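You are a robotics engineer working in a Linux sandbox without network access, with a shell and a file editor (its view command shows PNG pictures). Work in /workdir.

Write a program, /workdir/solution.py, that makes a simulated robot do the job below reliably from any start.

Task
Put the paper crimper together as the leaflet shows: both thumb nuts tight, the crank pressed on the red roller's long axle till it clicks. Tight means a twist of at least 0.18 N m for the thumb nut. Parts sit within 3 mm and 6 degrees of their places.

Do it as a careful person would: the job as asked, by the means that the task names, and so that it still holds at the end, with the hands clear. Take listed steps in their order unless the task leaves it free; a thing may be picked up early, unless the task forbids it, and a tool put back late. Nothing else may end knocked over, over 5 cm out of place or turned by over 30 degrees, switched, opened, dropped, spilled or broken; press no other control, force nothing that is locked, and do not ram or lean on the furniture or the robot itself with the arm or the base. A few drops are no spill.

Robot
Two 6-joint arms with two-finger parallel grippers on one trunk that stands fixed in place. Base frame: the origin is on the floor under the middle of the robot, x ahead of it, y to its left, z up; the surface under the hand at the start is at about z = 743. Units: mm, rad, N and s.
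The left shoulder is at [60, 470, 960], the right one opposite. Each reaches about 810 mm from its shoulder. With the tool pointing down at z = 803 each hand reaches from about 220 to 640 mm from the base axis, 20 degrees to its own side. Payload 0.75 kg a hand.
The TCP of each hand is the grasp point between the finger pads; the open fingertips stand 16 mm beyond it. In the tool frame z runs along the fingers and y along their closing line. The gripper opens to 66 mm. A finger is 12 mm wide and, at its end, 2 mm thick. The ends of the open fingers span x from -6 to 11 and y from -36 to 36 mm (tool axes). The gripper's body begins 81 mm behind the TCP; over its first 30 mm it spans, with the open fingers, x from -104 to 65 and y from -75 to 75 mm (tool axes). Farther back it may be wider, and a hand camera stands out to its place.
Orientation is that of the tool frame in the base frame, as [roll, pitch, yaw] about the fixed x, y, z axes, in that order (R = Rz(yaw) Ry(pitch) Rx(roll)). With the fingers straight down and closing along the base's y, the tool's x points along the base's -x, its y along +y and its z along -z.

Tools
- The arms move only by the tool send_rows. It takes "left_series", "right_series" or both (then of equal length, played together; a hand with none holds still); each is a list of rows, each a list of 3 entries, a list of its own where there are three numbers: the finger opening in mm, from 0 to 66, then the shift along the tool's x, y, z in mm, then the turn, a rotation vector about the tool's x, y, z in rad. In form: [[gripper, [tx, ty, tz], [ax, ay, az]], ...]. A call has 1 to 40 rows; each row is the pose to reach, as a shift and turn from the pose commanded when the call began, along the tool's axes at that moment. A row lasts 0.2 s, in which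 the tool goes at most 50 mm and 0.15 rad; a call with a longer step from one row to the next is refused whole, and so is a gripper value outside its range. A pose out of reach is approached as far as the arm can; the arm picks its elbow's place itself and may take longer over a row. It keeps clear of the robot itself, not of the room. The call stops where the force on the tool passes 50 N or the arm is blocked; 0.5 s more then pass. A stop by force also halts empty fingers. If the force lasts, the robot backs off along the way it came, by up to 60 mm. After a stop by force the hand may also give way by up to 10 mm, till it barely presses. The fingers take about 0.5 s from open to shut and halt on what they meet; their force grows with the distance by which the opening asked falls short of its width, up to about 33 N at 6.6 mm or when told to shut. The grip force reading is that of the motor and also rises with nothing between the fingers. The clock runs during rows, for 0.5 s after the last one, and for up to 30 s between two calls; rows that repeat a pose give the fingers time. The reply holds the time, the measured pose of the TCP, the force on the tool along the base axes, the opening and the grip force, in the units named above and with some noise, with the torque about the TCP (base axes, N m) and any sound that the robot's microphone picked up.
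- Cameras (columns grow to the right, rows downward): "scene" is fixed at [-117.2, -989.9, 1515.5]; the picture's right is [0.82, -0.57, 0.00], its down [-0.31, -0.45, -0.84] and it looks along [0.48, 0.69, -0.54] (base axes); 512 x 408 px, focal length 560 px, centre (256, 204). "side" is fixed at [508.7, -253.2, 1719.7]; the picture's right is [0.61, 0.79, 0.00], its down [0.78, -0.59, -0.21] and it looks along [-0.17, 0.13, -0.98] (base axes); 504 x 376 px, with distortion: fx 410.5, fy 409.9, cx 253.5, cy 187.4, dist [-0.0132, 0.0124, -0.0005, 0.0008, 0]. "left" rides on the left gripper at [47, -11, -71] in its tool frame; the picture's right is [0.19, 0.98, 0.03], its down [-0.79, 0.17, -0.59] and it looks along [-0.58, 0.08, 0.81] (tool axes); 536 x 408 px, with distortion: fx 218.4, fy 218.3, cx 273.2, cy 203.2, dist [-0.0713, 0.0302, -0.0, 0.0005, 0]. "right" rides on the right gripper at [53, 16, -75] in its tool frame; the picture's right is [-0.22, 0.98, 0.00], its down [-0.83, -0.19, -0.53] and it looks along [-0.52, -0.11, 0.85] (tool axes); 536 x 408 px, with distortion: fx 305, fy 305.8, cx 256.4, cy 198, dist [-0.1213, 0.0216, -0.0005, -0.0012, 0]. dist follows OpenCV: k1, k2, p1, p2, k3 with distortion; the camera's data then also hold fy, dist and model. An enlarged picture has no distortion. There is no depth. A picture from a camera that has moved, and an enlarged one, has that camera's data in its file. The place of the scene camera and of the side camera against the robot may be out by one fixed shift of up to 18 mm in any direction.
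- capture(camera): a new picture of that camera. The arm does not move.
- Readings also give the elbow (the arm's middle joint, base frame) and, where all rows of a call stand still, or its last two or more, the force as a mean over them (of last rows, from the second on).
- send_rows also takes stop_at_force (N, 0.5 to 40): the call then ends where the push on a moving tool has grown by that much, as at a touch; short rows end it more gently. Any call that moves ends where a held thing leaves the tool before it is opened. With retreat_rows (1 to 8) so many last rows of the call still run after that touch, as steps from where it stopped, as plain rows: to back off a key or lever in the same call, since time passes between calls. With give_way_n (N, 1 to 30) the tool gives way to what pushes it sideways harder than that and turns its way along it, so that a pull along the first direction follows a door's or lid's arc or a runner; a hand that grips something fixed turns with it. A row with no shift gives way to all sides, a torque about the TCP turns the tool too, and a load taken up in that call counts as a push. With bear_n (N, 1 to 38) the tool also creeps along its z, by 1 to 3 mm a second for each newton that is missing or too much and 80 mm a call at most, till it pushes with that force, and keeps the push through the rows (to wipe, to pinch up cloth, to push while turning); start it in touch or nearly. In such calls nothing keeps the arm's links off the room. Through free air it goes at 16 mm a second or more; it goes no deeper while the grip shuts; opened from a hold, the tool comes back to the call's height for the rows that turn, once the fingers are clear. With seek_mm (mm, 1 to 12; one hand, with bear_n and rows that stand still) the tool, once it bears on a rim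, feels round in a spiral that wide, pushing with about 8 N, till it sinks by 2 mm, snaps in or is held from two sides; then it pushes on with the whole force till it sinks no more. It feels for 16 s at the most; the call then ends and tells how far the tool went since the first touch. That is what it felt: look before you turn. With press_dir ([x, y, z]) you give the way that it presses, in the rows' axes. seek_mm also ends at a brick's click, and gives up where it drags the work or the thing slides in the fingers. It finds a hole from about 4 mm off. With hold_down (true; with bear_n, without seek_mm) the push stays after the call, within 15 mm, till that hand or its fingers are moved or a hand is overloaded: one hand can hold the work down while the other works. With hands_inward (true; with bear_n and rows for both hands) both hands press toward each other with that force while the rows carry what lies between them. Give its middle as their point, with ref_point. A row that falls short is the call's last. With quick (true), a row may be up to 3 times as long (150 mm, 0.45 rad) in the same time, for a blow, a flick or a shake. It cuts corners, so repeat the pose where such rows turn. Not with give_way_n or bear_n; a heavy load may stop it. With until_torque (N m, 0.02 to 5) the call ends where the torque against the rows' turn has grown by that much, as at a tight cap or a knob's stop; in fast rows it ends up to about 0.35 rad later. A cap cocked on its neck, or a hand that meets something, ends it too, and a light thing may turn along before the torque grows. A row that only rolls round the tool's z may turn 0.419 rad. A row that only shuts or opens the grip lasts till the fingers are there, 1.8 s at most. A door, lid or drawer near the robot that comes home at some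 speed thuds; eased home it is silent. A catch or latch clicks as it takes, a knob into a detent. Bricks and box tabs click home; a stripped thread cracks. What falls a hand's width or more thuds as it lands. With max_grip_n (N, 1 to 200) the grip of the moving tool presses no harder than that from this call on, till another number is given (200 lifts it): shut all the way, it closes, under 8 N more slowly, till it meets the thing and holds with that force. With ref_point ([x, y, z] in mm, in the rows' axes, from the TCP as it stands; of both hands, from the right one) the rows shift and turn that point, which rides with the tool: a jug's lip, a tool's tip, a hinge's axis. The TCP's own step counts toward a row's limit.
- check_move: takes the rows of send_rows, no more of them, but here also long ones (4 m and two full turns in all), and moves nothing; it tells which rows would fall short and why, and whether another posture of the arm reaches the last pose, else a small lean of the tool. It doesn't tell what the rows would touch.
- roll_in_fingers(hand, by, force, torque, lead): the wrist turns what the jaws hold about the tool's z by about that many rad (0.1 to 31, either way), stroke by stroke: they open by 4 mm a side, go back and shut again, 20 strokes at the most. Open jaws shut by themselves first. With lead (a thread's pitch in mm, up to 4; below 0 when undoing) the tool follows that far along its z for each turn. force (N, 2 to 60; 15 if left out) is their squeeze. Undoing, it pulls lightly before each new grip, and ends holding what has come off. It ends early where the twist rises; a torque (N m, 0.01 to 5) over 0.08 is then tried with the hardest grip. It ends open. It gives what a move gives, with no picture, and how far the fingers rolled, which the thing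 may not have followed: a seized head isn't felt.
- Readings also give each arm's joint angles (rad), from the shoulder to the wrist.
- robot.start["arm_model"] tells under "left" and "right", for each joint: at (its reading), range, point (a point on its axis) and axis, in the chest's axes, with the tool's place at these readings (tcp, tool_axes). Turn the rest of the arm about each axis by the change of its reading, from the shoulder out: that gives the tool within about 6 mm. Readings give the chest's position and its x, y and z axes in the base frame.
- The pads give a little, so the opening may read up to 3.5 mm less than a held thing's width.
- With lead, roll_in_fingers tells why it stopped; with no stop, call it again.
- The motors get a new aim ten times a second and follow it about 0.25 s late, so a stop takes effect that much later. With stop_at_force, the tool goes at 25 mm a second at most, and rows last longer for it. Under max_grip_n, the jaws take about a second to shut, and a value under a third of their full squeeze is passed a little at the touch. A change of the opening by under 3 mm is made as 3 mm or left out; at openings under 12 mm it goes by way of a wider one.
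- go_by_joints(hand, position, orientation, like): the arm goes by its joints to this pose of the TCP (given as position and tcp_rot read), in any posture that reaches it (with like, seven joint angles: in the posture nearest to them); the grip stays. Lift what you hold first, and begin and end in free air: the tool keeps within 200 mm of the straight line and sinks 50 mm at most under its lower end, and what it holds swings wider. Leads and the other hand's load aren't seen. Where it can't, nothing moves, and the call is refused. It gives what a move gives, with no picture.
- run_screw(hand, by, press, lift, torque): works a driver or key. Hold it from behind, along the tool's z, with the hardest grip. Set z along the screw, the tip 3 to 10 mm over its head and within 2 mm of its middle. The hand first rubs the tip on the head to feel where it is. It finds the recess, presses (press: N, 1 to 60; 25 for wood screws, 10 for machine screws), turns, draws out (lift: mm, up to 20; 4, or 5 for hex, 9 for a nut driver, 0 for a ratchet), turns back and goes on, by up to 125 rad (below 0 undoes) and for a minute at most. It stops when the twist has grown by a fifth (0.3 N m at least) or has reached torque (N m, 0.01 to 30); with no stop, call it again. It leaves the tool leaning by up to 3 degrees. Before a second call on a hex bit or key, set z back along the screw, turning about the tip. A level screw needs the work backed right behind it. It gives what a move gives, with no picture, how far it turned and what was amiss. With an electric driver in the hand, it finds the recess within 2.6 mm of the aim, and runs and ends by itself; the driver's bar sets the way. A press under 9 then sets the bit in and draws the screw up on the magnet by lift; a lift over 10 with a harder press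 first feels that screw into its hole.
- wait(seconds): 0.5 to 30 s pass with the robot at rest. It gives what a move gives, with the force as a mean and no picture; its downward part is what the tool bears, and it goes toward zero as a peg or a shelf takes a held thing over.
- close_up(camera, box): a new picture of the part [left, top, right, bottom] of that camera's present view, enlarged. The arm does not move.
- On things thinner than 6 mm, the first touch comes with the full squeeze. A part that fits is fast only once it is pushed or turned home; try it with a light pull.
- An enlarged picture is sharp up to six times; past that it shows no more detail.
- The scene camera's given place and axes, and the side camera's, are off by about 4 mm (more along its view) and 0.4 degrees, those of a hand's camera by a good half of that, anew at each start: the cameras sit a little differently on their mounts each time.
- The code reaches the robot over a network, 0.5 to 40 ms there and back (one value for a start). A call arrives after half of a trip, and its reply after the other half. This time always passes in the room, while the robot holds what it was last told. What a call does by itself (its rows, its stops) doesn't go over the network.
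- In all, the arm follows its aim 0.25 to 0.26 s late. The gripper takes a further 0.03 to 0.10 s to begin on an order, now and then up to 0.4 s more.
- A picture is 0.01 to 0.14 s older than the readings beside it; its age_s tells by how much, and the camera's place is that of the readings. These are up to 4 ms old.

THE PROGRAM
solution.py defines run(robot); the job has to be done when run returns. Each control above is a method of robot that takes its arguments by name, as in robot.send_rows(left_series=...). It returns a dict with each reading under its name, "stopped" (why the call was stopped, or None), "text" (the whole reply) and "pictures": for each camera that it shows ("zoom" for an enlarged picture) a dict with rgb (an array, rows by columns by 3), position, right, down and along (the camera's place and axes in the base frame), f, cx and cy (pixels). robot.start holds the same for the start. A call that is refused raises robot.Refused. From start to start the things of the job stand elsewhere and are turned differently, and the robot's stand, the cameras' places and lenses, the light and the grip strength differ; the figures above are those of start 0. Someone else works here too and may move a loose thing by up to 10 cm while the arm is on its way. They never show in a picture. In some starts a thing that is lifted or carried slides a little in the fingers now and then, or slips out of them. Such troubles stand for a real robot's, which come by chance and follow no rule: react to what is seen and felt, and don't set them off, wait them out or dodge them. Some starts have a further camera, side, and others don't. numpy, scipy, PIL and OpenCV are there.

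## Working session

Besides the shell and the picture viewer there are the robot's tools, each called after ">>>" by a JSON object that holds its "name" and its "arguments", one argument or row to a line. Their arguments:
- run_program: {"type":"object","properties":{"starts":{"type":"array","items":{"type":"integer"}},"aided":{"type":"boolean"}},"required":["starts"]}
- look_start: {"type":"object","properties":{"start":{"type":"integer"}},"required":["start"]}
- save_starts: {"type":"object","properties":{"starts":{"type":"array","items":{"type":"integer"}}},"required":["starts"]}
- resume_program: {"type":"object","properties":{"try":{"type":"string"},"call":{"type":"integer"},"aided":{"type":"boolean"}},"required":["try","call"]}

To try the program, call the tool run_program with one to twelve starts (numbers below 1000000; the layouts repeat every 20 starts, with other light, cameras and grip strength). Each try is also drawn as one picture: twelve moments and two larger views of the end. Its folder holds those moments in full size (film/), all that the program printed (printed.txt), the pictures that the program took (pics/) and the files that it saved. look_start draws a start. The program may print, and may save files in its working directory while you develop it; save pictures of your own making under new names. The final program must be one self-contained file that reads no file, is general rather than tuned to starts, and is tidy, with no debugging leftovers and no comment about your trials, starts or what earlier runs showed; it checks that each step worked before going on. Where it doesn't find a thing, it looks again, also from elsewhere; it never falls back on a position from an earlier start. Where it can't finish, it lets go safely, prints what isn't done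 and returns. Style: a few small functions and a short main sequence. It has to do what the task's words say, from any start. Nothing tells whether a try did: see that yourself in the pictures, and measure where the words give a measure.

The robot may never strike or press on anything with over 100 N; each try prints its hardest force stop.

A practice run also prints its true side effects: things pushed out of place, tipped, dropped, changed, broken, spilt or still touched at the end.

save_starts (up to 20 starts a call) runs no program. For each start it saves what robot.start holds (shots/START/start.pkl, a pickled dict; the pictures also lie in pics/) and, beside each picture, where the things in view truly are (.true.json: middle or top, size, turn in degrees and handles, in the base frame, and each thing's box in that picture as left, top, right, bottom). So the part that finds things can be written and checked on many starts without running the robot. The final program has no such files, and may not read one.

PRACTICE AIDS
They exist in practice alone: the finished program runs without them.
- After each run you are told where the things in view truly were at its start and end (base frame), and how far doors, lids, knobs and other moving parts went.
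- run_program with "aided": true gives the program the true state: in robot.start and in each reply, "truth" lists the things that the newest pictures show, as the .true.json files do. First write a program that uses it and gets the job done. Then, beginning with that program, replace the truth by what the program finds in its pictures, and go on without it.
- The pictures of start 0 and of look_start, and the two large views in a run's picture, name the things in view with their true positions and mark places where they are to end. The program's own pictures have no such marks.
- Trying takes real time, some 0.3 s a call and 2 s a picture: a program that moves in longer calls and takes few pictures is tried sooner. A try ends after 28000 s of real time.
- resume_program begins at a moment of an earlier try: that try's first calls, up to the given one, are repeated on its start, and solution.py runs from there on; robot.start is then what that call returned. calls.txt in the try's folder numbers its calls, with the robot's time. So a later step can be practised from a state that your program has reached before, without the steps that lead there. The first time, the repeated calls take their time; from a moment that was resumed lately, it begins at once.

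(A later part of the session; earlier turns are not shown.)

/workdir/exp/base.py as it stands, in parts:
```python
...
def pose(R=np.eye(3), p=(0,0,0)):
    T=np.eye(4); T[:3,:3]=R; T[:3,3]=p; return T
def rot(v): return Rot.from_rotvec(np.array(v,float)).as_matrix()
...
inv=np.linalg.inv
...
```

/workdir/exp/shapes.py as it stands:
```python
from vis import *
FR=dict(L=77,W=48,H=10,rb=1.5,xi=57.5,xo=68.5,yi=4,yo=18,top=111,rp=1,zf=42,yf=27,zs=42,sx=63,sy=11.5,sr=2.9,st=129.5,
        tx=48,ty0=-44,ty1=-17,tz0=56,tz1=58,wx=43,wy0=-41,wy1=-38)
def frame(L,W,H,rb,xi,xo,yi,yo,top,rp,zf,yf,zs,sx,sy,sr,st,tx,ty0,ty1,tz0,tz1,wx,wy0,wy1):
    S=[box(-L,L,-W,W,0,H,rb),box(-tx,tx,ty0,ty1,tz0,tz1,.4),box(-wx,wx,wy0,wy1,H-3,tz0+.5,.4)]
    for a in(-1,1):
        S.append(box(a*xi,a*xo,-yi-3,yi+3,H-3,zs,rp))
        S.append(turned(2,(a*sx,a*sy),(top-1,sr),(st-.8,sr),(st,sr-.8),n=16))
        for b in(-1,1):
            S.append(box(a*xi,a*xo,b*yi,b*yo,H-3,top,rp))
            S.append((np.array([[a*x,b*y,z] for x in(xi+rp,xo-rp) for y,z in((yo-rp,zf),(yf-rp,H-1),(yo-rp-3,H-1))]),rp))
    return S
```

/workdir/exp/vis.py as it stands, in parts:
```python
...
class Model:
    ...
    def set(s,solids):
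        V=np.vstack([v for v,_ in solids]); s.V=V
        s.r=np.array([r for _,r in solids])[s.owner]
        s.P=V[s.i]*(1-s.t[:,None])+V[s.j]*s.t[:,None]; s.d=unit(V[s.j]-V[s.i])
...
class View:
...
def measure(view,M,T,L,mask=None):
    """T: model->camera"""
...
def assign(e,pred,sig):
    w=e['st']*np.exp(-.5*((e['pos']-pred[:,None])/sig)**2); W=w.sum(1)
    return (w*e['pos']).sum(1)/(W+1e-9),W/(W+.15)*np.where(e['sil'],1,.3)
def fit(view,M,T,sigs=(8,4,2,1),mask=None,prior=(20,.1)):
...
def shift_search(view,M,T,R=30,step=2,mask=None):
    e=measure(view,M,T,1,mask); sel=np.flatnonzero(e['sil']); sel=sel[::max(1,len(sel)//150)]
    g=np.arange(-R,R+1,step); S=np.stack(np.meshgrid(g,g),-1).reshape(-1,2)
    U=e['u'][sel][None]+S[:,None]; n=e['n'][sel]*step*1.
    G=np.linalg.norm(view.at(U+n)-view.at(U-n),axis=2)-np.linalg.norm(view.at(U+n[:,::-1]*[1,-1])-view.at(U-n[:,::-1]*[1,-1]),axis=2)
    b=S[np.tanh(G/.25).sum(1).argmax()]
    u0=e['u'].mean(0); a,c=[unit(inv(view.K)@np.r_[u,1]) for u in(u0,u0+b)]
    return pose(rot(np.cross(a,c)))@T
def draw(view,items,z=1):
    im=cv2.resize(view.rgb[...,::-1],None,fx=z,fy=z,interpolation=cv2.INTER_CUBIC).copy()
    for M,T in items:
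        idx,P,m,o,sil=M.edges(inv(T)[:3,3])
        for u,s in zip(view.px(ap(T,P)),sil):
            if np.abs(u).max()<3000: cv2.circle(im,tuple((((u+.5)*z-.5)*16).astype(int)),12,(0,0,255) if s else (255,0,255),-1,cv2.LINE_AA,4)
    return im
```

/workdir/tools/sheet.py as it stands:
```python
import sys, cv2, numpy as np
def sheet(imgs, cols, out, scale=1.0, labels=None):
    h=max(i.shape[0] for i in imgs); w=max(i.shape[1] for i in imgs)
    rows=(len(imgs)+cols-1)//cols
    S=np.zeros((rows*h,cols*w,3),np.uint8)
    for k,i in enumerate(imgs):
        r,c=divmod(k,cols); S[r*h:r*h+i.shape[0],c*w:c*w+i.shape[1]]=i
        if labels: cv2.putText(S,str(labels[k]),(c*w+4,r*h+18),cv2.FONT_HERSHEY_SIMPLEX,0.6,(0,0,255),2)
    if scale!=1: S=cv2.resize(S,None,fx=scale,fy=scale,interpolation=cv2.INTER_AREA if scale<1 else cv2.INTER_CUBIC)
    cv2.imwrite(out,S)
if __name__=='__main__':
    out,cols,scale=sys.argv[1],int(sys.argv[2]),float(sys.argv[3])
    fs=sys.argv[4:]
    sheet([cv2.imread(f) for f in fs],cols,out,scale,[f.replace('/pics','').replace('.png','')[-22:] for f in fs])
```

>>> {"name": "run_program", "arguments": {
  "starts": [20,21,22,25,26,27,30,31,34,36,37,38],
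  "aided": true
}}

```text
start 20: the program ran to its end; ended at 45 s after 60 calls; force stops 0; side effects: none; picture: runs/005_start20/film.png
truly, at the start (base frame, mm): crimper frame middle [386.0, -377.0, 817.0], turned 109.0 degrees; red fluted roller middle [386.0, 82.0, 767.0], turned 1.0 degrees; yellow fluted roller middle [473.0, 81.0, 766.0], turned 46.0 degrees; bearing block middle [556.0, -370.0, 764.0], turned -26.0 degrees; bearing block middle [438.0, -292.0, 764.0], turned -23.0 degrees; top bridge middle [503.0, -364.0, 764.0], turned 80.0 degrees; thumb nut middle [517.0, -86.0, 759.0], turned -68.0 degrees; thumb nut middle [536.0, -208.0, 759.0], turned 166.0 degrees; hand crank middle [559.0, 76.0, 761.0], turned 37.0 degrees; purple project board middle [446.0, -148.0, 751.0], turned -97.0 degrees
truly, at the end (base frame, mm): crimper frame middle [386.0, -377.0, 817.0], turned 109.0 degrees; red fluted roller middle [386.0, 82.0, 767.0], turned 1.0 degrees; yellow fluted roller middle [473.0, 81.0, 766.0], turned 46.0 degrees; bearing block middle [556.0, -370.0, 764.0], turned -26.0 degrees; bearing block middle [438.0, -292.0, 764.0], turned -23.0 degrees; top bridge middle [503.0, -364.0, 764.0], turned 80.0 degrees; thumb nut middle [517.0, -86.0, 759.0], turned -68.0 degrees; thumb nut middle [536.0, -208.0, 759.0], turned 166.0 degrees; hand crank middle [559.0, 76.0, 761.0], turned 37.0 degrees

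start 21: the program ran to its end; ended at 44 s after 60 calls; force stops 0; side effects: none; picture: runs/005_start21/film.png
truly, at the start (base frame, mm): crimper frame middle [373.0, 34.0, 803.0], turned -165.0 degrees; red fluted roller middle [344.0, 256.0, 754.0], turned -105.0 degrees; yellow fluted roller middle [425.0, 278.0, 754.0], turned 8.0 degrees; bearing block middle [578.0, 14.0, 751.0], turned -130.0 degrees; bearing block middle [356.0, 147.0, 751.0], turned -97.0 degrees; top bridge middle [600.0, -127.0, 751.0], turned 128.0 degrees; thumb nut middle [490.0, -141.0, 746.0], turned -146.0 degrees; thumb nut middle [632.0, -76.0, 746.0], turned 44.0 degrees; hand crank middle [525.0, 273.0, 748.0], turned -54.0 degrees; purple project board middle [460.0, 57.0, 739.0], turned -81.0 degrees
truly, at the end (base frame, mm): crimper frame middle [373.0, 34.0, 803.0], turned -165.0 degrees; red fluted roller middle [344.0, 256.0, 754.0], turned -105.0 degrees; yellow fluted roller middle [425.0, 278.0, 754.0], turned 8.0 degrees; bearing block middle [578.0, 14.0, 751.0], turned -130.0 degrees; bearing block middle [356.0, 147.0, 751.0], turned -97.0 degrees; top bridge middle [600.0, -127.0, 751.0], turned 128.0 degrees; thumb nut middle [490.0, -141.0, 746.0], turned -146.0 degrees; thumb nut middle [632.0, -76.0, 746.0], turned 44.0 degrees; hand crank middle [525.0, 273.0, 748.0], turned -54.0 degrees

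start 22: the program ran to its end; ended at 48 s after 60 calls; force stops 0; side effects: none; picture: runs/005_start22/film.png
truly, at the start (base frame, mm): crimper frame middle [368.0, -196.0, 812.0], turned 56.0 degrees; red fluted roller middle [379.0, 205.0, 761.0], turned -3.0 degrees; yellow fluted roller middle [467.0, 199.0, 761.0], turned 33.0 degrees; bearing block middle [541.0, -27.0, 758.0], turned -132.0 degrees; bearing block middle [237.0, -268.0, 758.0], turned 114.0 degrees; top bridge middle [471.0, -264.0, 758.0], turned 91.0 degrees; thumb nut middle [300.0, 47.0, 753.0], turned -45.0 degrees; thumb nut middle [260.0, -153.0, 753.0], turned -111.0 degrees; hand crank middle [537.0, 182.0, 755.0], turned 141.0 degrees; purple project board middle [427.0, -32.0, 745.0], turned -100.0 degrees
truly, at the end (base frame, mm): crimper frame middle [368.0, -196.0, 812.0], turned 56.0 degrees; red fluted roller middle [379.0, 205.0, 761.0], turned -3.0 degrees; yellow fluted roller middle [467.0, 199.0, 761.0], turned 33.0 degrees; bearing block middle [541.0, -27.0, 758.0], turned -132.0 degrees; bearing block middle [237.0, -268.0, 758.0], turned 114.0 degrees; top bridge middle [471.0, -264.0, 758.0], turned 91.0 degrees; thumb nut middle [300.0, 47.0, 753.0], turned -45.0 degrees; thumb nut middle [260.0, -153.0, 753.0], turned -111.0 degrees; hand crank middle [537.0, 182.0, 755.0], turned 141.0 degrees

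start 25: the program ran to its end; ended at 41 s after 60 calls; force stops 0; side effects: none; picture: runs/005_start25/film.png
truly, at the start (base frame, mm): crimper frame middle [449.0, -101.0, 811.0], turned 59.0 degrees; red fluted roller middle [456.0, 128.0, 761.0], turned -8.0 degrees; yellow fluted roller middle [541.0, 116.0, 761.0], turned 58.0 degrees; bearing block middle [329.0, 34.0, 748.0], turned -155.0 degrees; bearing block middle [453.0, -399.0, 759.0], turned -36.0 degrees; top bridge middle [526.0, -337.0, 759.0], turned -104.0 degrees; thumb nut middle [326.0, -360.0, 754.0], turned -70.0 degrees; thumb nut middle [465.0, -337.0, 754.0], turned 172.0 degrees; hand crank middle [626.0, 106.0, 756.0], turned 92.0 degrees; purple project board middle [487.0, -104.0, 747.0], turned -104.0 degrees; crimper leaflet middle [757.0, -224.0, 871.0], turned -102.0 degrees
truly, at the end (base frame, mm): crimper frame middle [449.0, -101.0, 811.0], turned 59.0 degrees; red fluted roller middle [456.0, 128.0, 761.0], turned -8.0 degrees; yellow fluted roller middle [541.0, 116.0, 761.0], turned 58.0 degrees; bearing block middle [329.0, 34.0, 748.0], turned -155.0 degrees; bearing block middle [453.0, -399.0, 759.0], turned -36.0 degrees; top bridge middle [526.0, -337.0, 759.0], turned -104.0 degrees; thumb nut middle [326.0, -360.0, 754.0], turned -70.0 degrees; thumb nut middle [465.0, -337.0, 754.0], turned 172.0 degrees; hand crank middle [626.0, 106.0, 756.0], turned 92.0 degrees

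start 26: the program ran to its end; ended at 53 s after 60 calls; force stops 0; side effects: none; picture: runs/005_start26/film.png
truly, at the start (base frame, mm): crimper frame middle [433.0, -115.0, 823.0], turned 126.0 degrees; red fluted roller middle [355.0, 117.0, 773.0], turned -3.0 degrees; yellow fluted roller middle [442.0, 113.0, 773.0], turned -10.0 degrees; bearing block middle [271.0, -367.0, 770.0], turned 85.0 degrees; bearing block middle [381.0, -338.0, 770.0], turned 148.0 degrees; top bridge middle [484.0, -325.0, 770.0], turned 96.0 degrees; thumb nut middle [240.0, -267.0, 765.0], turned -179.0 degrees; thumb nut middle [232.0, -343.0, 765.0], turned 53.0 degrees; hand crank middle [518.0, 84.0, 767.0], turned 90.0 degrees; purple project board middle [406.0, -114.0, 758.0], turned -99.0 degrees; crimper leaflet middle [737.0, -120.0, 882.0], turned -93.0 degrees
truly, at the end (base frame, mm): crimper frame middle [433.0, -115.0, 823.0], turned 126.0 degrees; red fluted roller middle [355.0, 117.0, 773.0], turned -3.0 degrees; yellow fluted roller middle [442.0, 113.0, 773.0], turned -10.0 degrees; bearing block middle [271.0, -367.0, 770.0], turned 85.0 degrees; bearing block middle [381.0, -338.0, 770.0], turned 148.0 degrees; top bridge middle [484.0, -325.0, 770.0], turned 96.0 degrees; thumb nut middle [240.0, -267.0, 765.0], turned -179.0 degrees; thumb nut middle [232.0, -343.0, 765.0], turned 53.0 degrees; hand crank middle [518.0, 84.0, 767.0], turned 90.0 degrees

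start 27: the program ran to its end; ended at 55 s after 60 calls; force stops 0; side effects: none; picture: runs/005_start27/film.png
truly, at the start (base frame, mm): crimper frame middle [525.0, 29.0, 820.0], turned 91.0 degrees; red fluted roller middle [338.0, 153.0, 770.0], turned 20.0 degrees; yellow fluted roller middle [418.0, 184.0, 770.0], turned 14.0 degrees; bearing block middle [449.0, -179.0, 768.0], turned -170.0 degrees; bearing block middle [522.0, -150.0, 768.0], turned -101.0 degrees; top bridge middle [595.0, -228.0, 767.0], turned 109.0 degrees; thumb nut middle [590.0, -108.0, 763.0], turned -47.0 degrees; thumb nut middle [366.0, -192.0, 763.0], turned -155.0 degrees; hand crank middle [523.0, 211.0, 765.0], turned -128.0 degrees; purple project board middle [475.0, -35.0, 756.0], turned -75.0 degrees
truly, at the end (base frame, mm): crimper frame middle [525.0, 29.0, 820.0], turned 91.0 degrees; red fluted roller middle [338.0, 153.0, 770.0], turned 20.0 degrees; yellow fluted roller middle [418.0, 184.0, 770.0], turned 14.0 degrees; bearing block middle [449.0, -179.0, 768.0], turned -170.0 degrees; bearing block middle [522.0, -150.0, 768.0], turned -101.0 degrees; top bridge middle [595.0, -228.0, 767.0], turned 109.0 degrees; thumb nut middle [590.0, -108.0, 763.0], turned -47.0 degrees; thumb nut middle [366.0, -192.0, 763.0], turned -155.0 degrees; hand crank middle [523.0, 211.0, 765.0], turned -128.0 degrees

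start 30: the program ran to its end; ended at 50 s after 60 calls; force stops 0; side effects: none; picture: runs/005_start30/film.png
truly, at the start (base frame, mm): crimper frame middle [532.0, -105.0, 805.0], turned -34.0 degrees; red fluted roller middle [433.0, 169.0, 755.0], turned -1.0 degrees; yellow fluted roller middle [520.0, 167.0, 755.0], turned -7.0 degrees; bearing block middle [482.0, -375.0, 753.0], turned 144.0 degrees; bearing block middle [370.0, -83.0, 753.0], turned -168.0 degrees; top bridge middle [539.0, -284.0, 749.0], turned 16.0 degrees; thumb nut middle [571.0, -29.0, 747.0], turned -48.0 degrees; thumb nut middle [320.0, -367.0, 747.0], turned 112.0 degrees; hand crank middle [628.0, 154.0, 749.0], turned -134.0 degrees; purple project board middle [490.0, -62.0, 740.0], turned -97.0 degrees
truly, at the end (base frame, mm): crimper frame middle [532.0, -105.0, 805.0], turned -34.0 degrees; red fluted roller middle [433.0, 169.0, 755.0], turned -1.0 degrees; yellow fluted roller middle [520.0, 167.0, 755.0], turned -7.0 degrees; bearing block middle [482.0, -375.0, 753.0], turned 144.0 degrees; bearing block middle [370.0, -83.0, 753.0], turned -168.0 degrees; top bridge middle [539.0, -284.0, 749.0], turned 16.0 degrees; thumb nut middle [571.0, -29.0, 747.0], turned -48.0 degrees; thumb nut middle [320.0, -367.0, 747.0], turned 112.0 degrees; hand crank middle [628.0, 154.0, 749.0], turned -134.0 degrees

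start 31: the program ran to its end; ended at 58 s after 60 calls; force stops 0; side effects: none; picture: runs/005_start31/film.png
truly, at the start (base frame, mm): crimper frame middle [541.0, -9.0, 805.0], turned -64.0 degrees; red fluted roller middle [329.0, 211.0, 754.0], turned 13.0 degrees; yellow fluted roller middle [413.0, 235.0, 754.0], turned 10.0 degrees; bearing block middle [440.0, -4.0, 752.0], turned 174.0 degrees; bearing block middle [645.0, -230.0, 752.0], turned -69.0 degrees; top bridge middle [584.0, -214.0, 749.0], turned 51.0 degrees; thumb nut middle [299.0, 55.0, 747.0], turned -62.0 degrees; thumb nut middle [363.0, -229.0, 747.0], turned 89.0 degrees; hand crank middle [499.0, 268.0, 748.0], turned 148.0 degrees; purple project board middle [452.0, 6.0, 739.0], turned -80.0 degrees
truly, at the end (base frame, mm): crimper frame middle [541.0, -9.0, 805.0], turned -64.0 degrees; red fluted roller middle [329.0, 211.0, 754.0], turned 13.0 degrees; yellow fluted roller middle [413.0, 235.0, 754.0], turned 10.0 degrees; bearing block middle [440.0, -4.0, 752.0], turned 174.0 degrees; bearing block middle [645.0, -230.0, 752.0], turned -69.0 degrees; top bridge middle [584.0, -214.0, 749.0], turned 51.0 degrees; thumb nut middle [299.0, 55.0, 747.0], turned -62.0 degrees; thumb nut middle [363.0, -229.0, 747.0], turned 89.0 degrees; hand crank middle [499.0, 268.0, 748.0], turned 148.0 degrees

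start 34: the program ran to its end; ended at 52 s after 60 calls; force stops 0; side effects: none; picture: runs/005_start34/film.png
truly, at the start (base frame, mm): crimper frame middle [455.0, 18.0, 820.0], turned 175.0 degrees; red fluted roller middle [370.0, 292.0, 769.0], turned -175.0 degrees; yellow fluted roller middle [284.0, 267.0, 769.0], turned 129.0 degrees; bearing block middle [397.0, 182.0, 766.0], turned 142.0 degrees; bearing block middle [512.0, -239.0, 766.0], turned -111.0 degrees; top bridge middle [549.0, -149.0, 765.0], turned -80.0 degrees; thumb nut middle [318.0, 62.0, 761.0], turned 23.0 degrees; thumb nut middle [422.0, -241.0, 761.0], turned -29.0 degrees; hand crank middle [459.0, 286.0, 763.0], turned -161.0 degrees; purple project board middle [412.0, 58.0, 753.0], turned -80.0 degrees; crimper leaflet middle [733.0, 120.0, 877.0], turned -71.0 degrees
truly, at the end (base frame, mm): crimper frame middle [455.0, 18.0, 820.0], turned 175.0 degrees; red fluted roller middle [370.0, 292.0, 769.0], turned -175.0 degrees; yellow fluted roller middle [284.0, 267.0, 769.0], turned 129.0 degrees; bearing block middle [397.0, 182.0, 766.0], turned 142.0 degrees; bearing block middle [512.0, -239.0, 766.0], turned -111.0 degrees; top bridge middle [549.0, -149.0, 765.0], turned -80.0 degrees; thumb nut middle [318.0, 62.0, 761.0], turned 23.0 degrees; thumb nut middle [422.0, -241.0, 761.0], turned -29.0 degrees; hand crank middle [459.0, 286.0, 763.0], turned -161.0 degrees

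start 36: the program ran to its end; ended at 57 s after 60 calls; force stops 0; side effects: none; picture: runs/005_start36/film.png
truly, at the start (base frame, mm): crimper frame middle [317.0, -143.0, 805.0], turned -155.0 degrees; red fluted roller middle [287.0, 31.0, 757.0], turned -10.0 degrees; yellow fluted roller middle [370.0, 19.0, 757.0], turned -65.0 degrees; bearing block middle [424.0, -478.0, 743.0], turned 44.0 degrees; bearing block middle [248.0, -292.0, 754.0], turned -1.0 degrees; top bridge middle [343.0, -410.0, 754.0], turned -89.0 degrees; thumb nut middle [429.0, -277.0, 749.0], turned 175.0 degrees; thumb nut middle [417.0, -392.0, 749.0], turned -142.0 degrees; hand crank middle [448.0, -18.0, 751.0], turned 10.0 degrees; purple project board middle [315.0, -196.0, 742.0], turned -105.0 degrees; crimper leaflet middle [624.0, -206.0, 867.0], turned -106.0 degrees
truly, at the end (base frame, mm): crimper frame middle [317.0, -143.0, 805.0], turned -155.0 degrees; red fluted roller middle [287.0, 31.0, 757.0], turned -10.0 degrees; yellow fluted roller middle [370.0, 19.0, 757.0], turned -65.0 degrees; bearing block middle [424.0, -478.0, 743.0], turned 44.0 degrees; bearing block middle [248.0, -292.0, 754.0], turned -1.0 degrees; top bridge middle [343.0, -410.0, 754.0], turned -89.0 degrees; thumb nut middle [429.0, -277.0, 749.0], turned 175.0 degrees; thumb nut middle [417.0, -392.0, 749.0], turned -142.0 degrees; hand crank middle [448.0, -18.0, 751.0], turned 10.0 degrees; purple project board middle [315.0, -196.0, 742.0], turned -105.0 degrees

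start 37: the program ran to its end; ended at 51 s after 60 calls; force stops 0; side effects: none; picture: runs/005_start37/film.png
truly, at the start (base frame, mm): crimper frame middle [430.0, 54.0, 813.0], turned -5.0 degrees; red fluted roller middle [333.0, 228.0, 764.0], turned 11.0 degrees; yellow fluted roller middle [417.0, 244.0, 764.0], turned 4.0 degrees; bearing block middle [497.0, -56.0, 761.0], turned 87.0 degrees; bearing block middle [430.0, -272.0, 761.0], turned 122.0 degrees; top bridge middle [532.0, -213.0, 761.0], turned -87.0 degrees; thumb nut middle [605.0, -228.0, 756.0], turned 73.0 degrees; thumb nut middle [578.0, 11.0, 756.0], turned -100.0 degrees; hand crank middle [527.0, 252.0, 758.0], turned 154.0 degrees; purple project board middle [436.0, 17.0, 749.0], turned -85.0 degrees
truly, at the end (base frame, mm): crimper frame middle [430.0, 54.0, 813.0], turned -5.0 degrees; red fluted roller middle [333.0, 228.0, 764.0], turned 11.0 degrees; yellow fluted roller middle [417.0, 244.0, 764.0], turned 4.0 degrees; bearing block middle [497.0, -56.0, 761.0], turned 87.0 degrees; bearing block middle [430.0, -272.0, 761.0], turned 122.0 degrees; top bridge middle [532.0, -213.0, 761.0], turned -87.0 degrees; thumb nut middle [605.0, -228.0, 756.0], turned 73.0 degrees; thumb nut middle [578.0, 11.0, 756.0], turned -100.0 degrees; hand crank middle [527.0, 252.0, 758.0], turned 154.0 degrees

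start 38: the program ran to its end; ended at 47 s after 60 calls; force stops 0; side effects: none; picture: runs/005_start38/film.png
truly, at the start (base frame, mm): crimper frame middle [464.0, -39.0, 821.0], turned -88.0 degrees; red fluted roller middle [437.0, 198.0, 769.0], turned -6.0 degrees; yellow fluted roller middle [527.0, 190.0, 769.0], turned -62.0 degrees; bearing block middle [610.0, 15.0, 766.0], turned -79.0 degrees; bearing block middle [565.0, -14.0, 766.0], turned 61.0 degrees; top bridge middle [525.0, -298.0, 766.0], turned -83.0 degrees; thumb nut middle [321.0, -115.0, 761.0], turned 122.0 degrees; thumb nut middle [375.0, -24.0, 761.0], turned -30.0 degrees; hand crank middle [623.0, 183.0, 763.0], turned 125.0 degrees; purple project board middle [479.0, -45.0, 753.0], turned -102.0 degrees
truly, at the end (base frame, mm): crimper frame middle [464.0, -39.0, 821.0], turned -88.0 degrees; red fluted roller middle [437.0, 198.0, 769.0], turned -6.0 degrees; yellow fluted roller middle [527.0, 190.0, 769.0], turned -62.0 degrees; bearing block middle [610.0, 15.0, 766.0], turned -79.0 degrees; bearing block middle [565.0, -14.0, 766.0], turned 61.0 degrees; top bridge middle [525.0, -298.0, 766.0], turned -83.0 degrees; thumb nut middle [321.0, -115.0, 761.0], turned 122.0 degrees; thumb nut middle [375.0, -24.0, 761.0], turned -30.0 degrees; hand crank middle [623.0, 183.0, 763.0], turned 125.0 degrees
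```

```bash
cd /workdir; ls -la runs/005*/log.pkl
```

```text
-rw-r--r-- 1 agent agent 24727993 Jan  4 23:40 runs/005_start20/log.pkl
-rw-r--r-- 1 agent agent 24725740 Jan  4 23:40 runs/005_start21/log.pkl
-rw-r--r-- 1 agent agent 24726220 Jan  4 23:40 runs/005_start22/log.pkl
-rw-r--r-- 1 agent agent 24723962 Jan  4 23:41 runs/005_start25/log.pkl
-rw-r--r-- 1 agent agent 24729140 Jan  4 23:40 runs/005_start26/log.pkl
-rw-r--r-- 1 agent agent 24729188 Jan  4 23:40 runs/005_start27/log.pkl
-rw-r--r-- 1 agent agent 24727309 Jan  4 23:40 runs/005_start30/log.pkl
-rw-r--r-- 1 agent agent 24729794 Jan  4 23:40 runs/005_start31/log.pkl
-rw-r--r-- 1 agent agent 24729213 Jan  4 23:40 runs/005_start34/log.pkl
-rw-r--r-- 1 agent agent 24735336 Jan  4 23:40 runs/005_start36/log.pkl
-rw-r--r-- 1 agent agent 24728679 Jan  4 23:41 runs/005_start37/log.pkl
-rw-r--r-- 1 agent agent 24725987 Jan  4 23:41 runs/005_start38/log.pkl
```

```bash
cd /workdir && cat > exp/data.py <<'E'
import pickle,glob,sys,re
sys.path+=['tools']
from vis import *
from sheet import sheet
from base import Arm
np.set_printoptions(precision=2,suppress=True,linewidth=200)
def shots(word,pat='runs/005_*'):
    for d in sorted(glob.glob(pat)):
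        D=pickle.load(open(d+'/log.pkl','rb')); n=int(d.split('start')[1])
        s=[t for t in D['start']['truth'] if 'board' in t['name']][0]['size'][0]/809
        last=D['start']
        for e in D['log']:
            if e['call']=='send_rows': last=e['reply']
            if e['call']=='close_up' and word in e['note']['name']:
                yield dict(n=n,s=s,cam=e['args']['camera'],t=e['note'],pic=e['reply']['pictures']['zoom'],read=last,start=D['start'],dt=e['dt'])
E
cat > exp/t2.py <<'E'
from data import *
A=list(shots(''))
print(np.mean([a['dt'] for a in A]))
for a in A:
    if a['t']['name']=='full' and a['n'] in(20,) : print({k:v for k,v in a['pic'].items() if k in('f','cx','cy','fy','dist')},a['cam'])
ims=[];lab=[]
for w,k in(('bearing',5),('crank',5),('frame',4),('red',3),('nut',3)):
    B=[a for a in A if w in a['t']['name'] and a['cam']!='scene']
    if w=='bearing': B=[b for b in B if b['t']['tilt']>45]+B[:1]
    else: B=B[1::len(B)//k-1][:k]
    ims+=[b['pic']['rgb'][...,::-1] for b in B]; lab+=[b['n'] for b in B]
sheet(ims,5,'view/a.png',.75,lab)
E
python3 exp/t2.py
```

```text
0.5551178637478087
{'f': 228.0, 'cx': 263.3, 'cy': 201.7} left
{'f': 228.0, 'cx': 263.3, 'cy': 201.7} left
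{'f': 228.0, 'cx': 263.3, 'cy': 201.7} left
{'f': 215.0, 'cx': 260.7, 'cy': 208.7} right
{'f': 215.0, 'cx': 260.7, 'cy': 208.7} right
{'f': 215.0, 'cx': 260.7, 'cy': 208.7} right
{'f': 215.0, 'cx': 260.7, 'cy': 208.7} right
{'f': 215.0, 'cx': 260.7, 'cy': 208.7} right
{'f': 215.0, 'cx': 260.7, 'cy': 208.7} right
```

View /workdir/view/a.png

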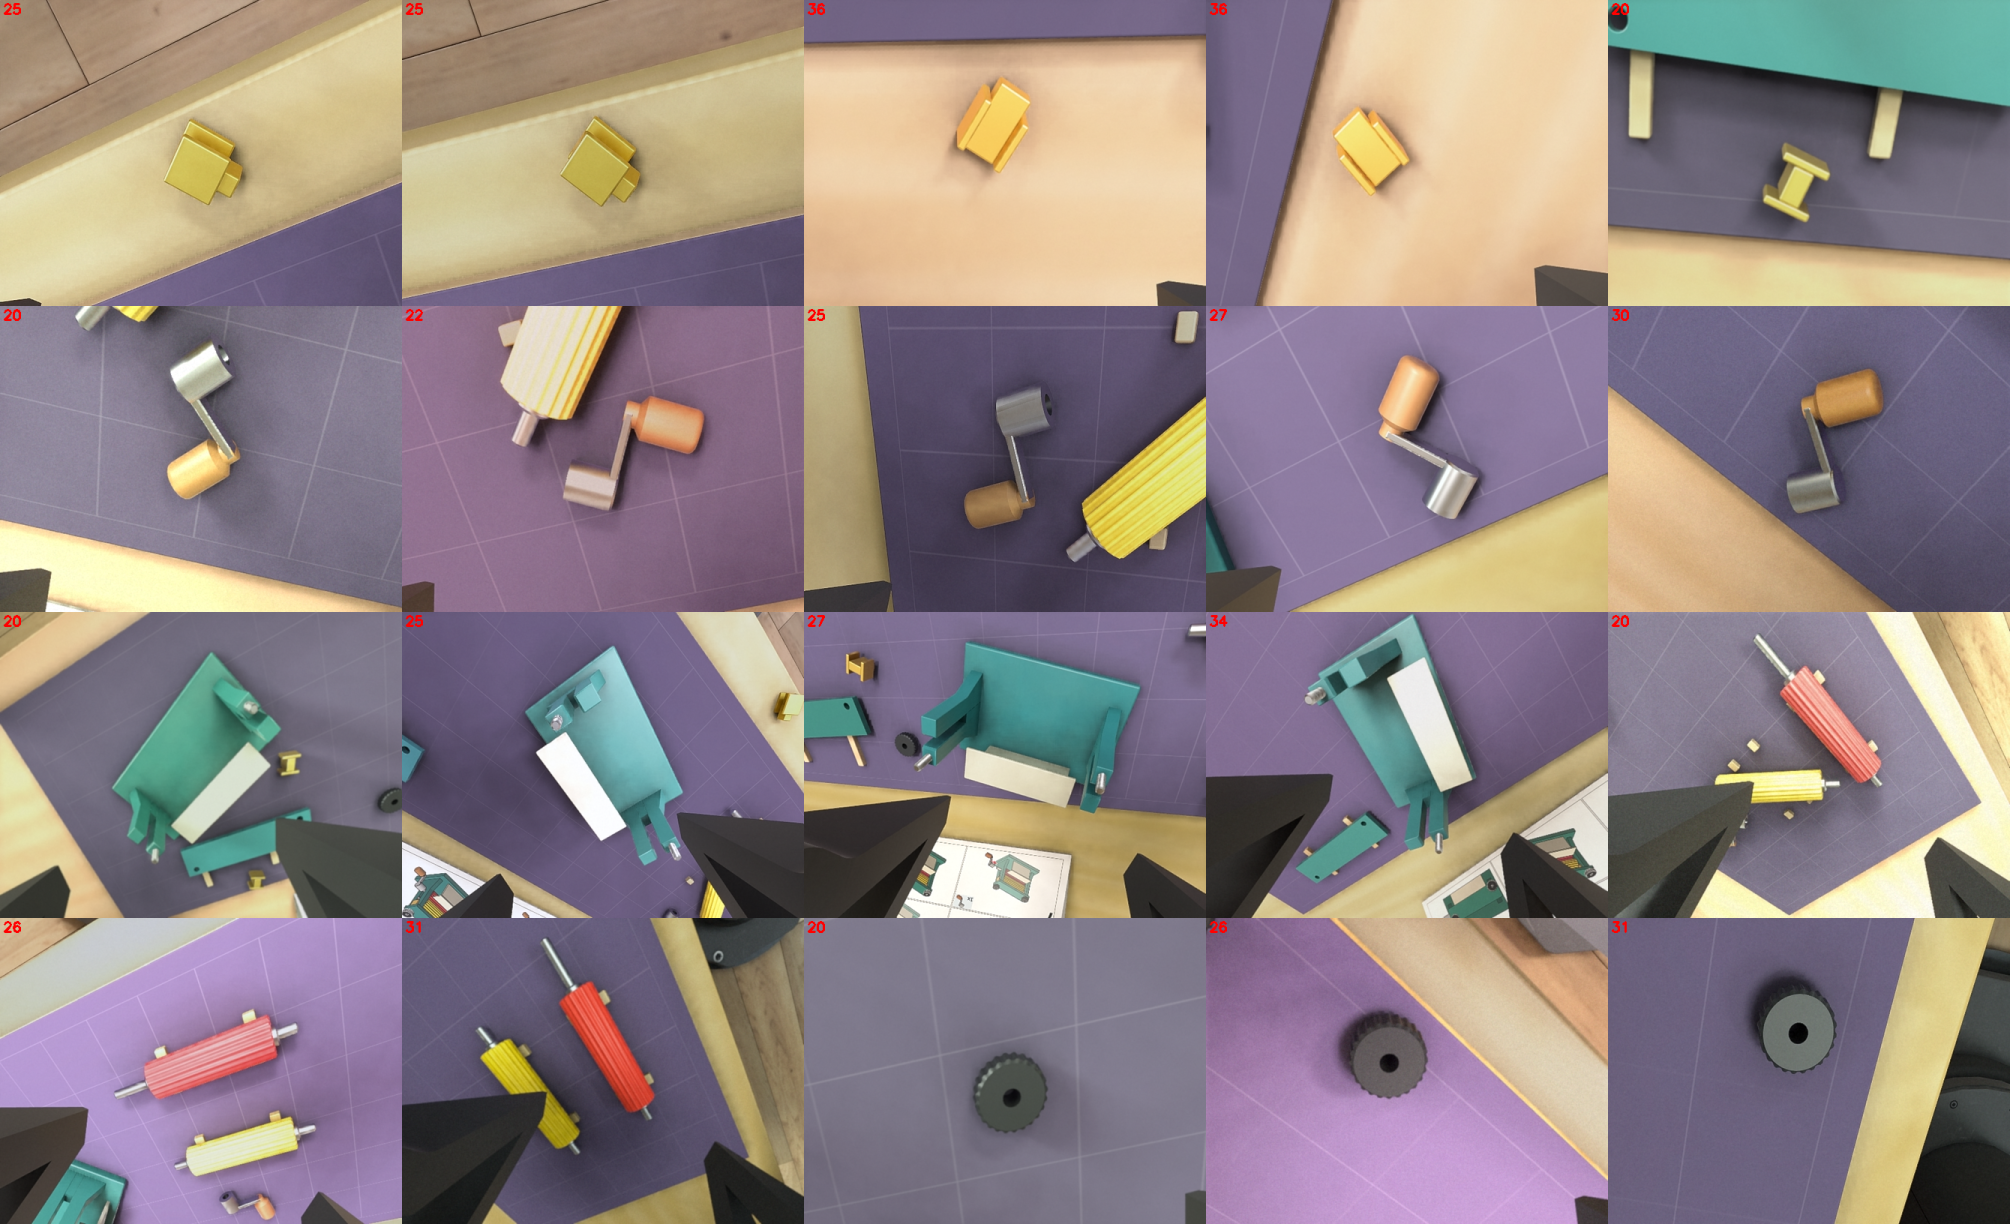

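```bash
cd /workdir && cat > exp/calib.py <<'E'
from data import *
def darkmask(v):
    g=cv2.GaussianBlur(v.rgb,(0,0),1.5).astype(int)
    m=((g.max(2)<62)&(g.max(2)-g.min(2)<14)).astype(np.uint8)
    m=cv2.dilate(cv2.morphologyEx(m,cv2.MORPH_OPEN,np.ones((5,5))),np.ones((13,13)))
    return lambda u,Pc: m[u[:,1].clip(0,m.shape[0]-1).astype(int),u[:,0].clip(0,m.shape[1]-1).astype(int)]>0
def calibrate(fn,par,fixed,obs,sigs,step=2.5,qmin=.5):
    names=[k for k in par if k not in fixed]
    for sig in sigs:
        M=Model(fn(**par),step); dP=[];dr=[]; P0=M.P.copy(); r0=M.r.copy()
        for k in names:
            M.set(fn(**{**par,k:par[k]+.01})); dP.append((M.P-P0)/.01); dr.append((M.r-r0)/.01)
        M.set(fn(**par)); dP=np.array(dP); dr=np.array(dr)
        H=np.eye(len(names))*2; b=np.zeros(len(names)); Q=[]
        for o in obs:
            o['T'],o['q'],o['rms']=fit(o['v'],M,o['T'],(sig,sig),o['mask']); Q.append((o['q'],o['rms']))
            if o['q']<qmin: continue
            e=measure(o['v'],M,o['T'],int(3*sig+1),o['mask']); r,w=assign(e,np.zeros(len(e['P'])),sig); w=w/sig**2
            Jp=np.c_[e['m'],np.cross(e['P'],e['m'])]*e['g'][:,None]
            Js=(((dP[:,e['idx']]+dr[:,e['idx'],None]*e['o'])*e['m']).sum(2)*e['g']).T
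            A=Jp.T@(Jp*w[:,None])+np.diag([1e-3]*3+[100]*3); B=Jp.T@(Js*w[:,None]); K=np.linalg.solve(A,B)
            H+=Js.T@(Js*w[:,None])-B.T@K; b+=Js.T@(w*r)-K.T@(Jp.T@(w*r))
        d=np.linalg.solve(H,b)
        for k,x in zip(names,d): par[k]=round(float(par[k]+x),2)
        print(sig,np.median(Q,0),np.abs(d).max().round(2),sum(q[0]>qmin for q in Q),len(Q))
    print(par); return Model(fn(**par),step)
E
cat > exp/t3.py <<'E'
from calib import *
from shapes import *
FR.update(top=107,ty0=-47,ty1=-17,tz0=57.5,tz1=60)
M=Model(frame(**FR)); obs=[]
for a in shots('frame'):
    v=View(a['pic']); t=a['t']; T=inv(v.T)@pose(rot([0,0,np.radians(t['yaw'])]),t['centre'][:2]+[t['foot_top_z'][0]]); T[:3,3]/=a['s']
    mk=darkmask(v); T=shift_search(v,M,T,72,3,mk); T,q,r=fit(v,M,T,(6,6,4,4),mk)
    obs.append(dict(v=v,T=T,mask=mk,a=a))
M=calibrate(frame,FR,['L'],obs,(4,4,3,3,2,2,1.5,1.5,1,1,1))
print([round(o['q'],2) for o in obs])
sheet([draw(o['v'],[(M,o['T'])],1.25) for o in obs[1::5][:6]],3,'view/a.png')
E
time python3 exp/t3.py 2>&1 | sed 's/np.float64//g'
```

```text
4 [0.88 1.71] 2.12 34 36
4 [0.88 1.38] 1.28 34 36
3 [0.86 1.03] 0.71 34 36
3 [0.86 1.01] 0.7 34 36
2 [0.85 0.71] 1.14 34 36
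2 [0.86 0.66] 1.76 34 36
1.5 [0.86 0.58] 1.82 34 36
1.5 [0.84 0.58] 1.07 34 36
1 [0.83 0.56] 1.29 33 36
1 [0.85 0.51] 1.34 33 36
1 [0.85 0.5 ] 1.83 33 36
{'L': 77, 'W': 48.27, 'H': 8.77, 'rb': 3.97, 'xi': 58.01, 'xo': 69.26, 'yi': 4.4, 'yo': 17.57, 'top': 103.39, 'rp': 0.06, 'zf': 42.63, 'yf': 28.05, 'zs': 42.36, 'sx': 63.62, 'sy': 11.52, 'sr': 2.78, 'st': 124.02, 'tx': 50.37, 'ty0': -48.33, 'ty1': -17.89, 'tz0': 57.55, 'tz1': 58.33, 'wx': 43.51, 'wy0': -38.3, 'wy1': -35.02}
[(0.88), (0.82), (0.83), (0.15), (0.86), (0.88), (0.79), (0.86), (0.84), (0.84), (0.87), (0.85), (0.83), (0.84), (0.83), (0.79), (0.85), (0.87), (0.81), (0.85), (0.87), (0.06), (0.86), (0.85), (0.85), (0.87), (0.85), (0.72), (0.87), (0.85), (0.47), (0.85), (0.83), (0.69), (0.89), (0.87)]
real	0m9.314s
user	0m9.554s
sys	0m0.176s
```

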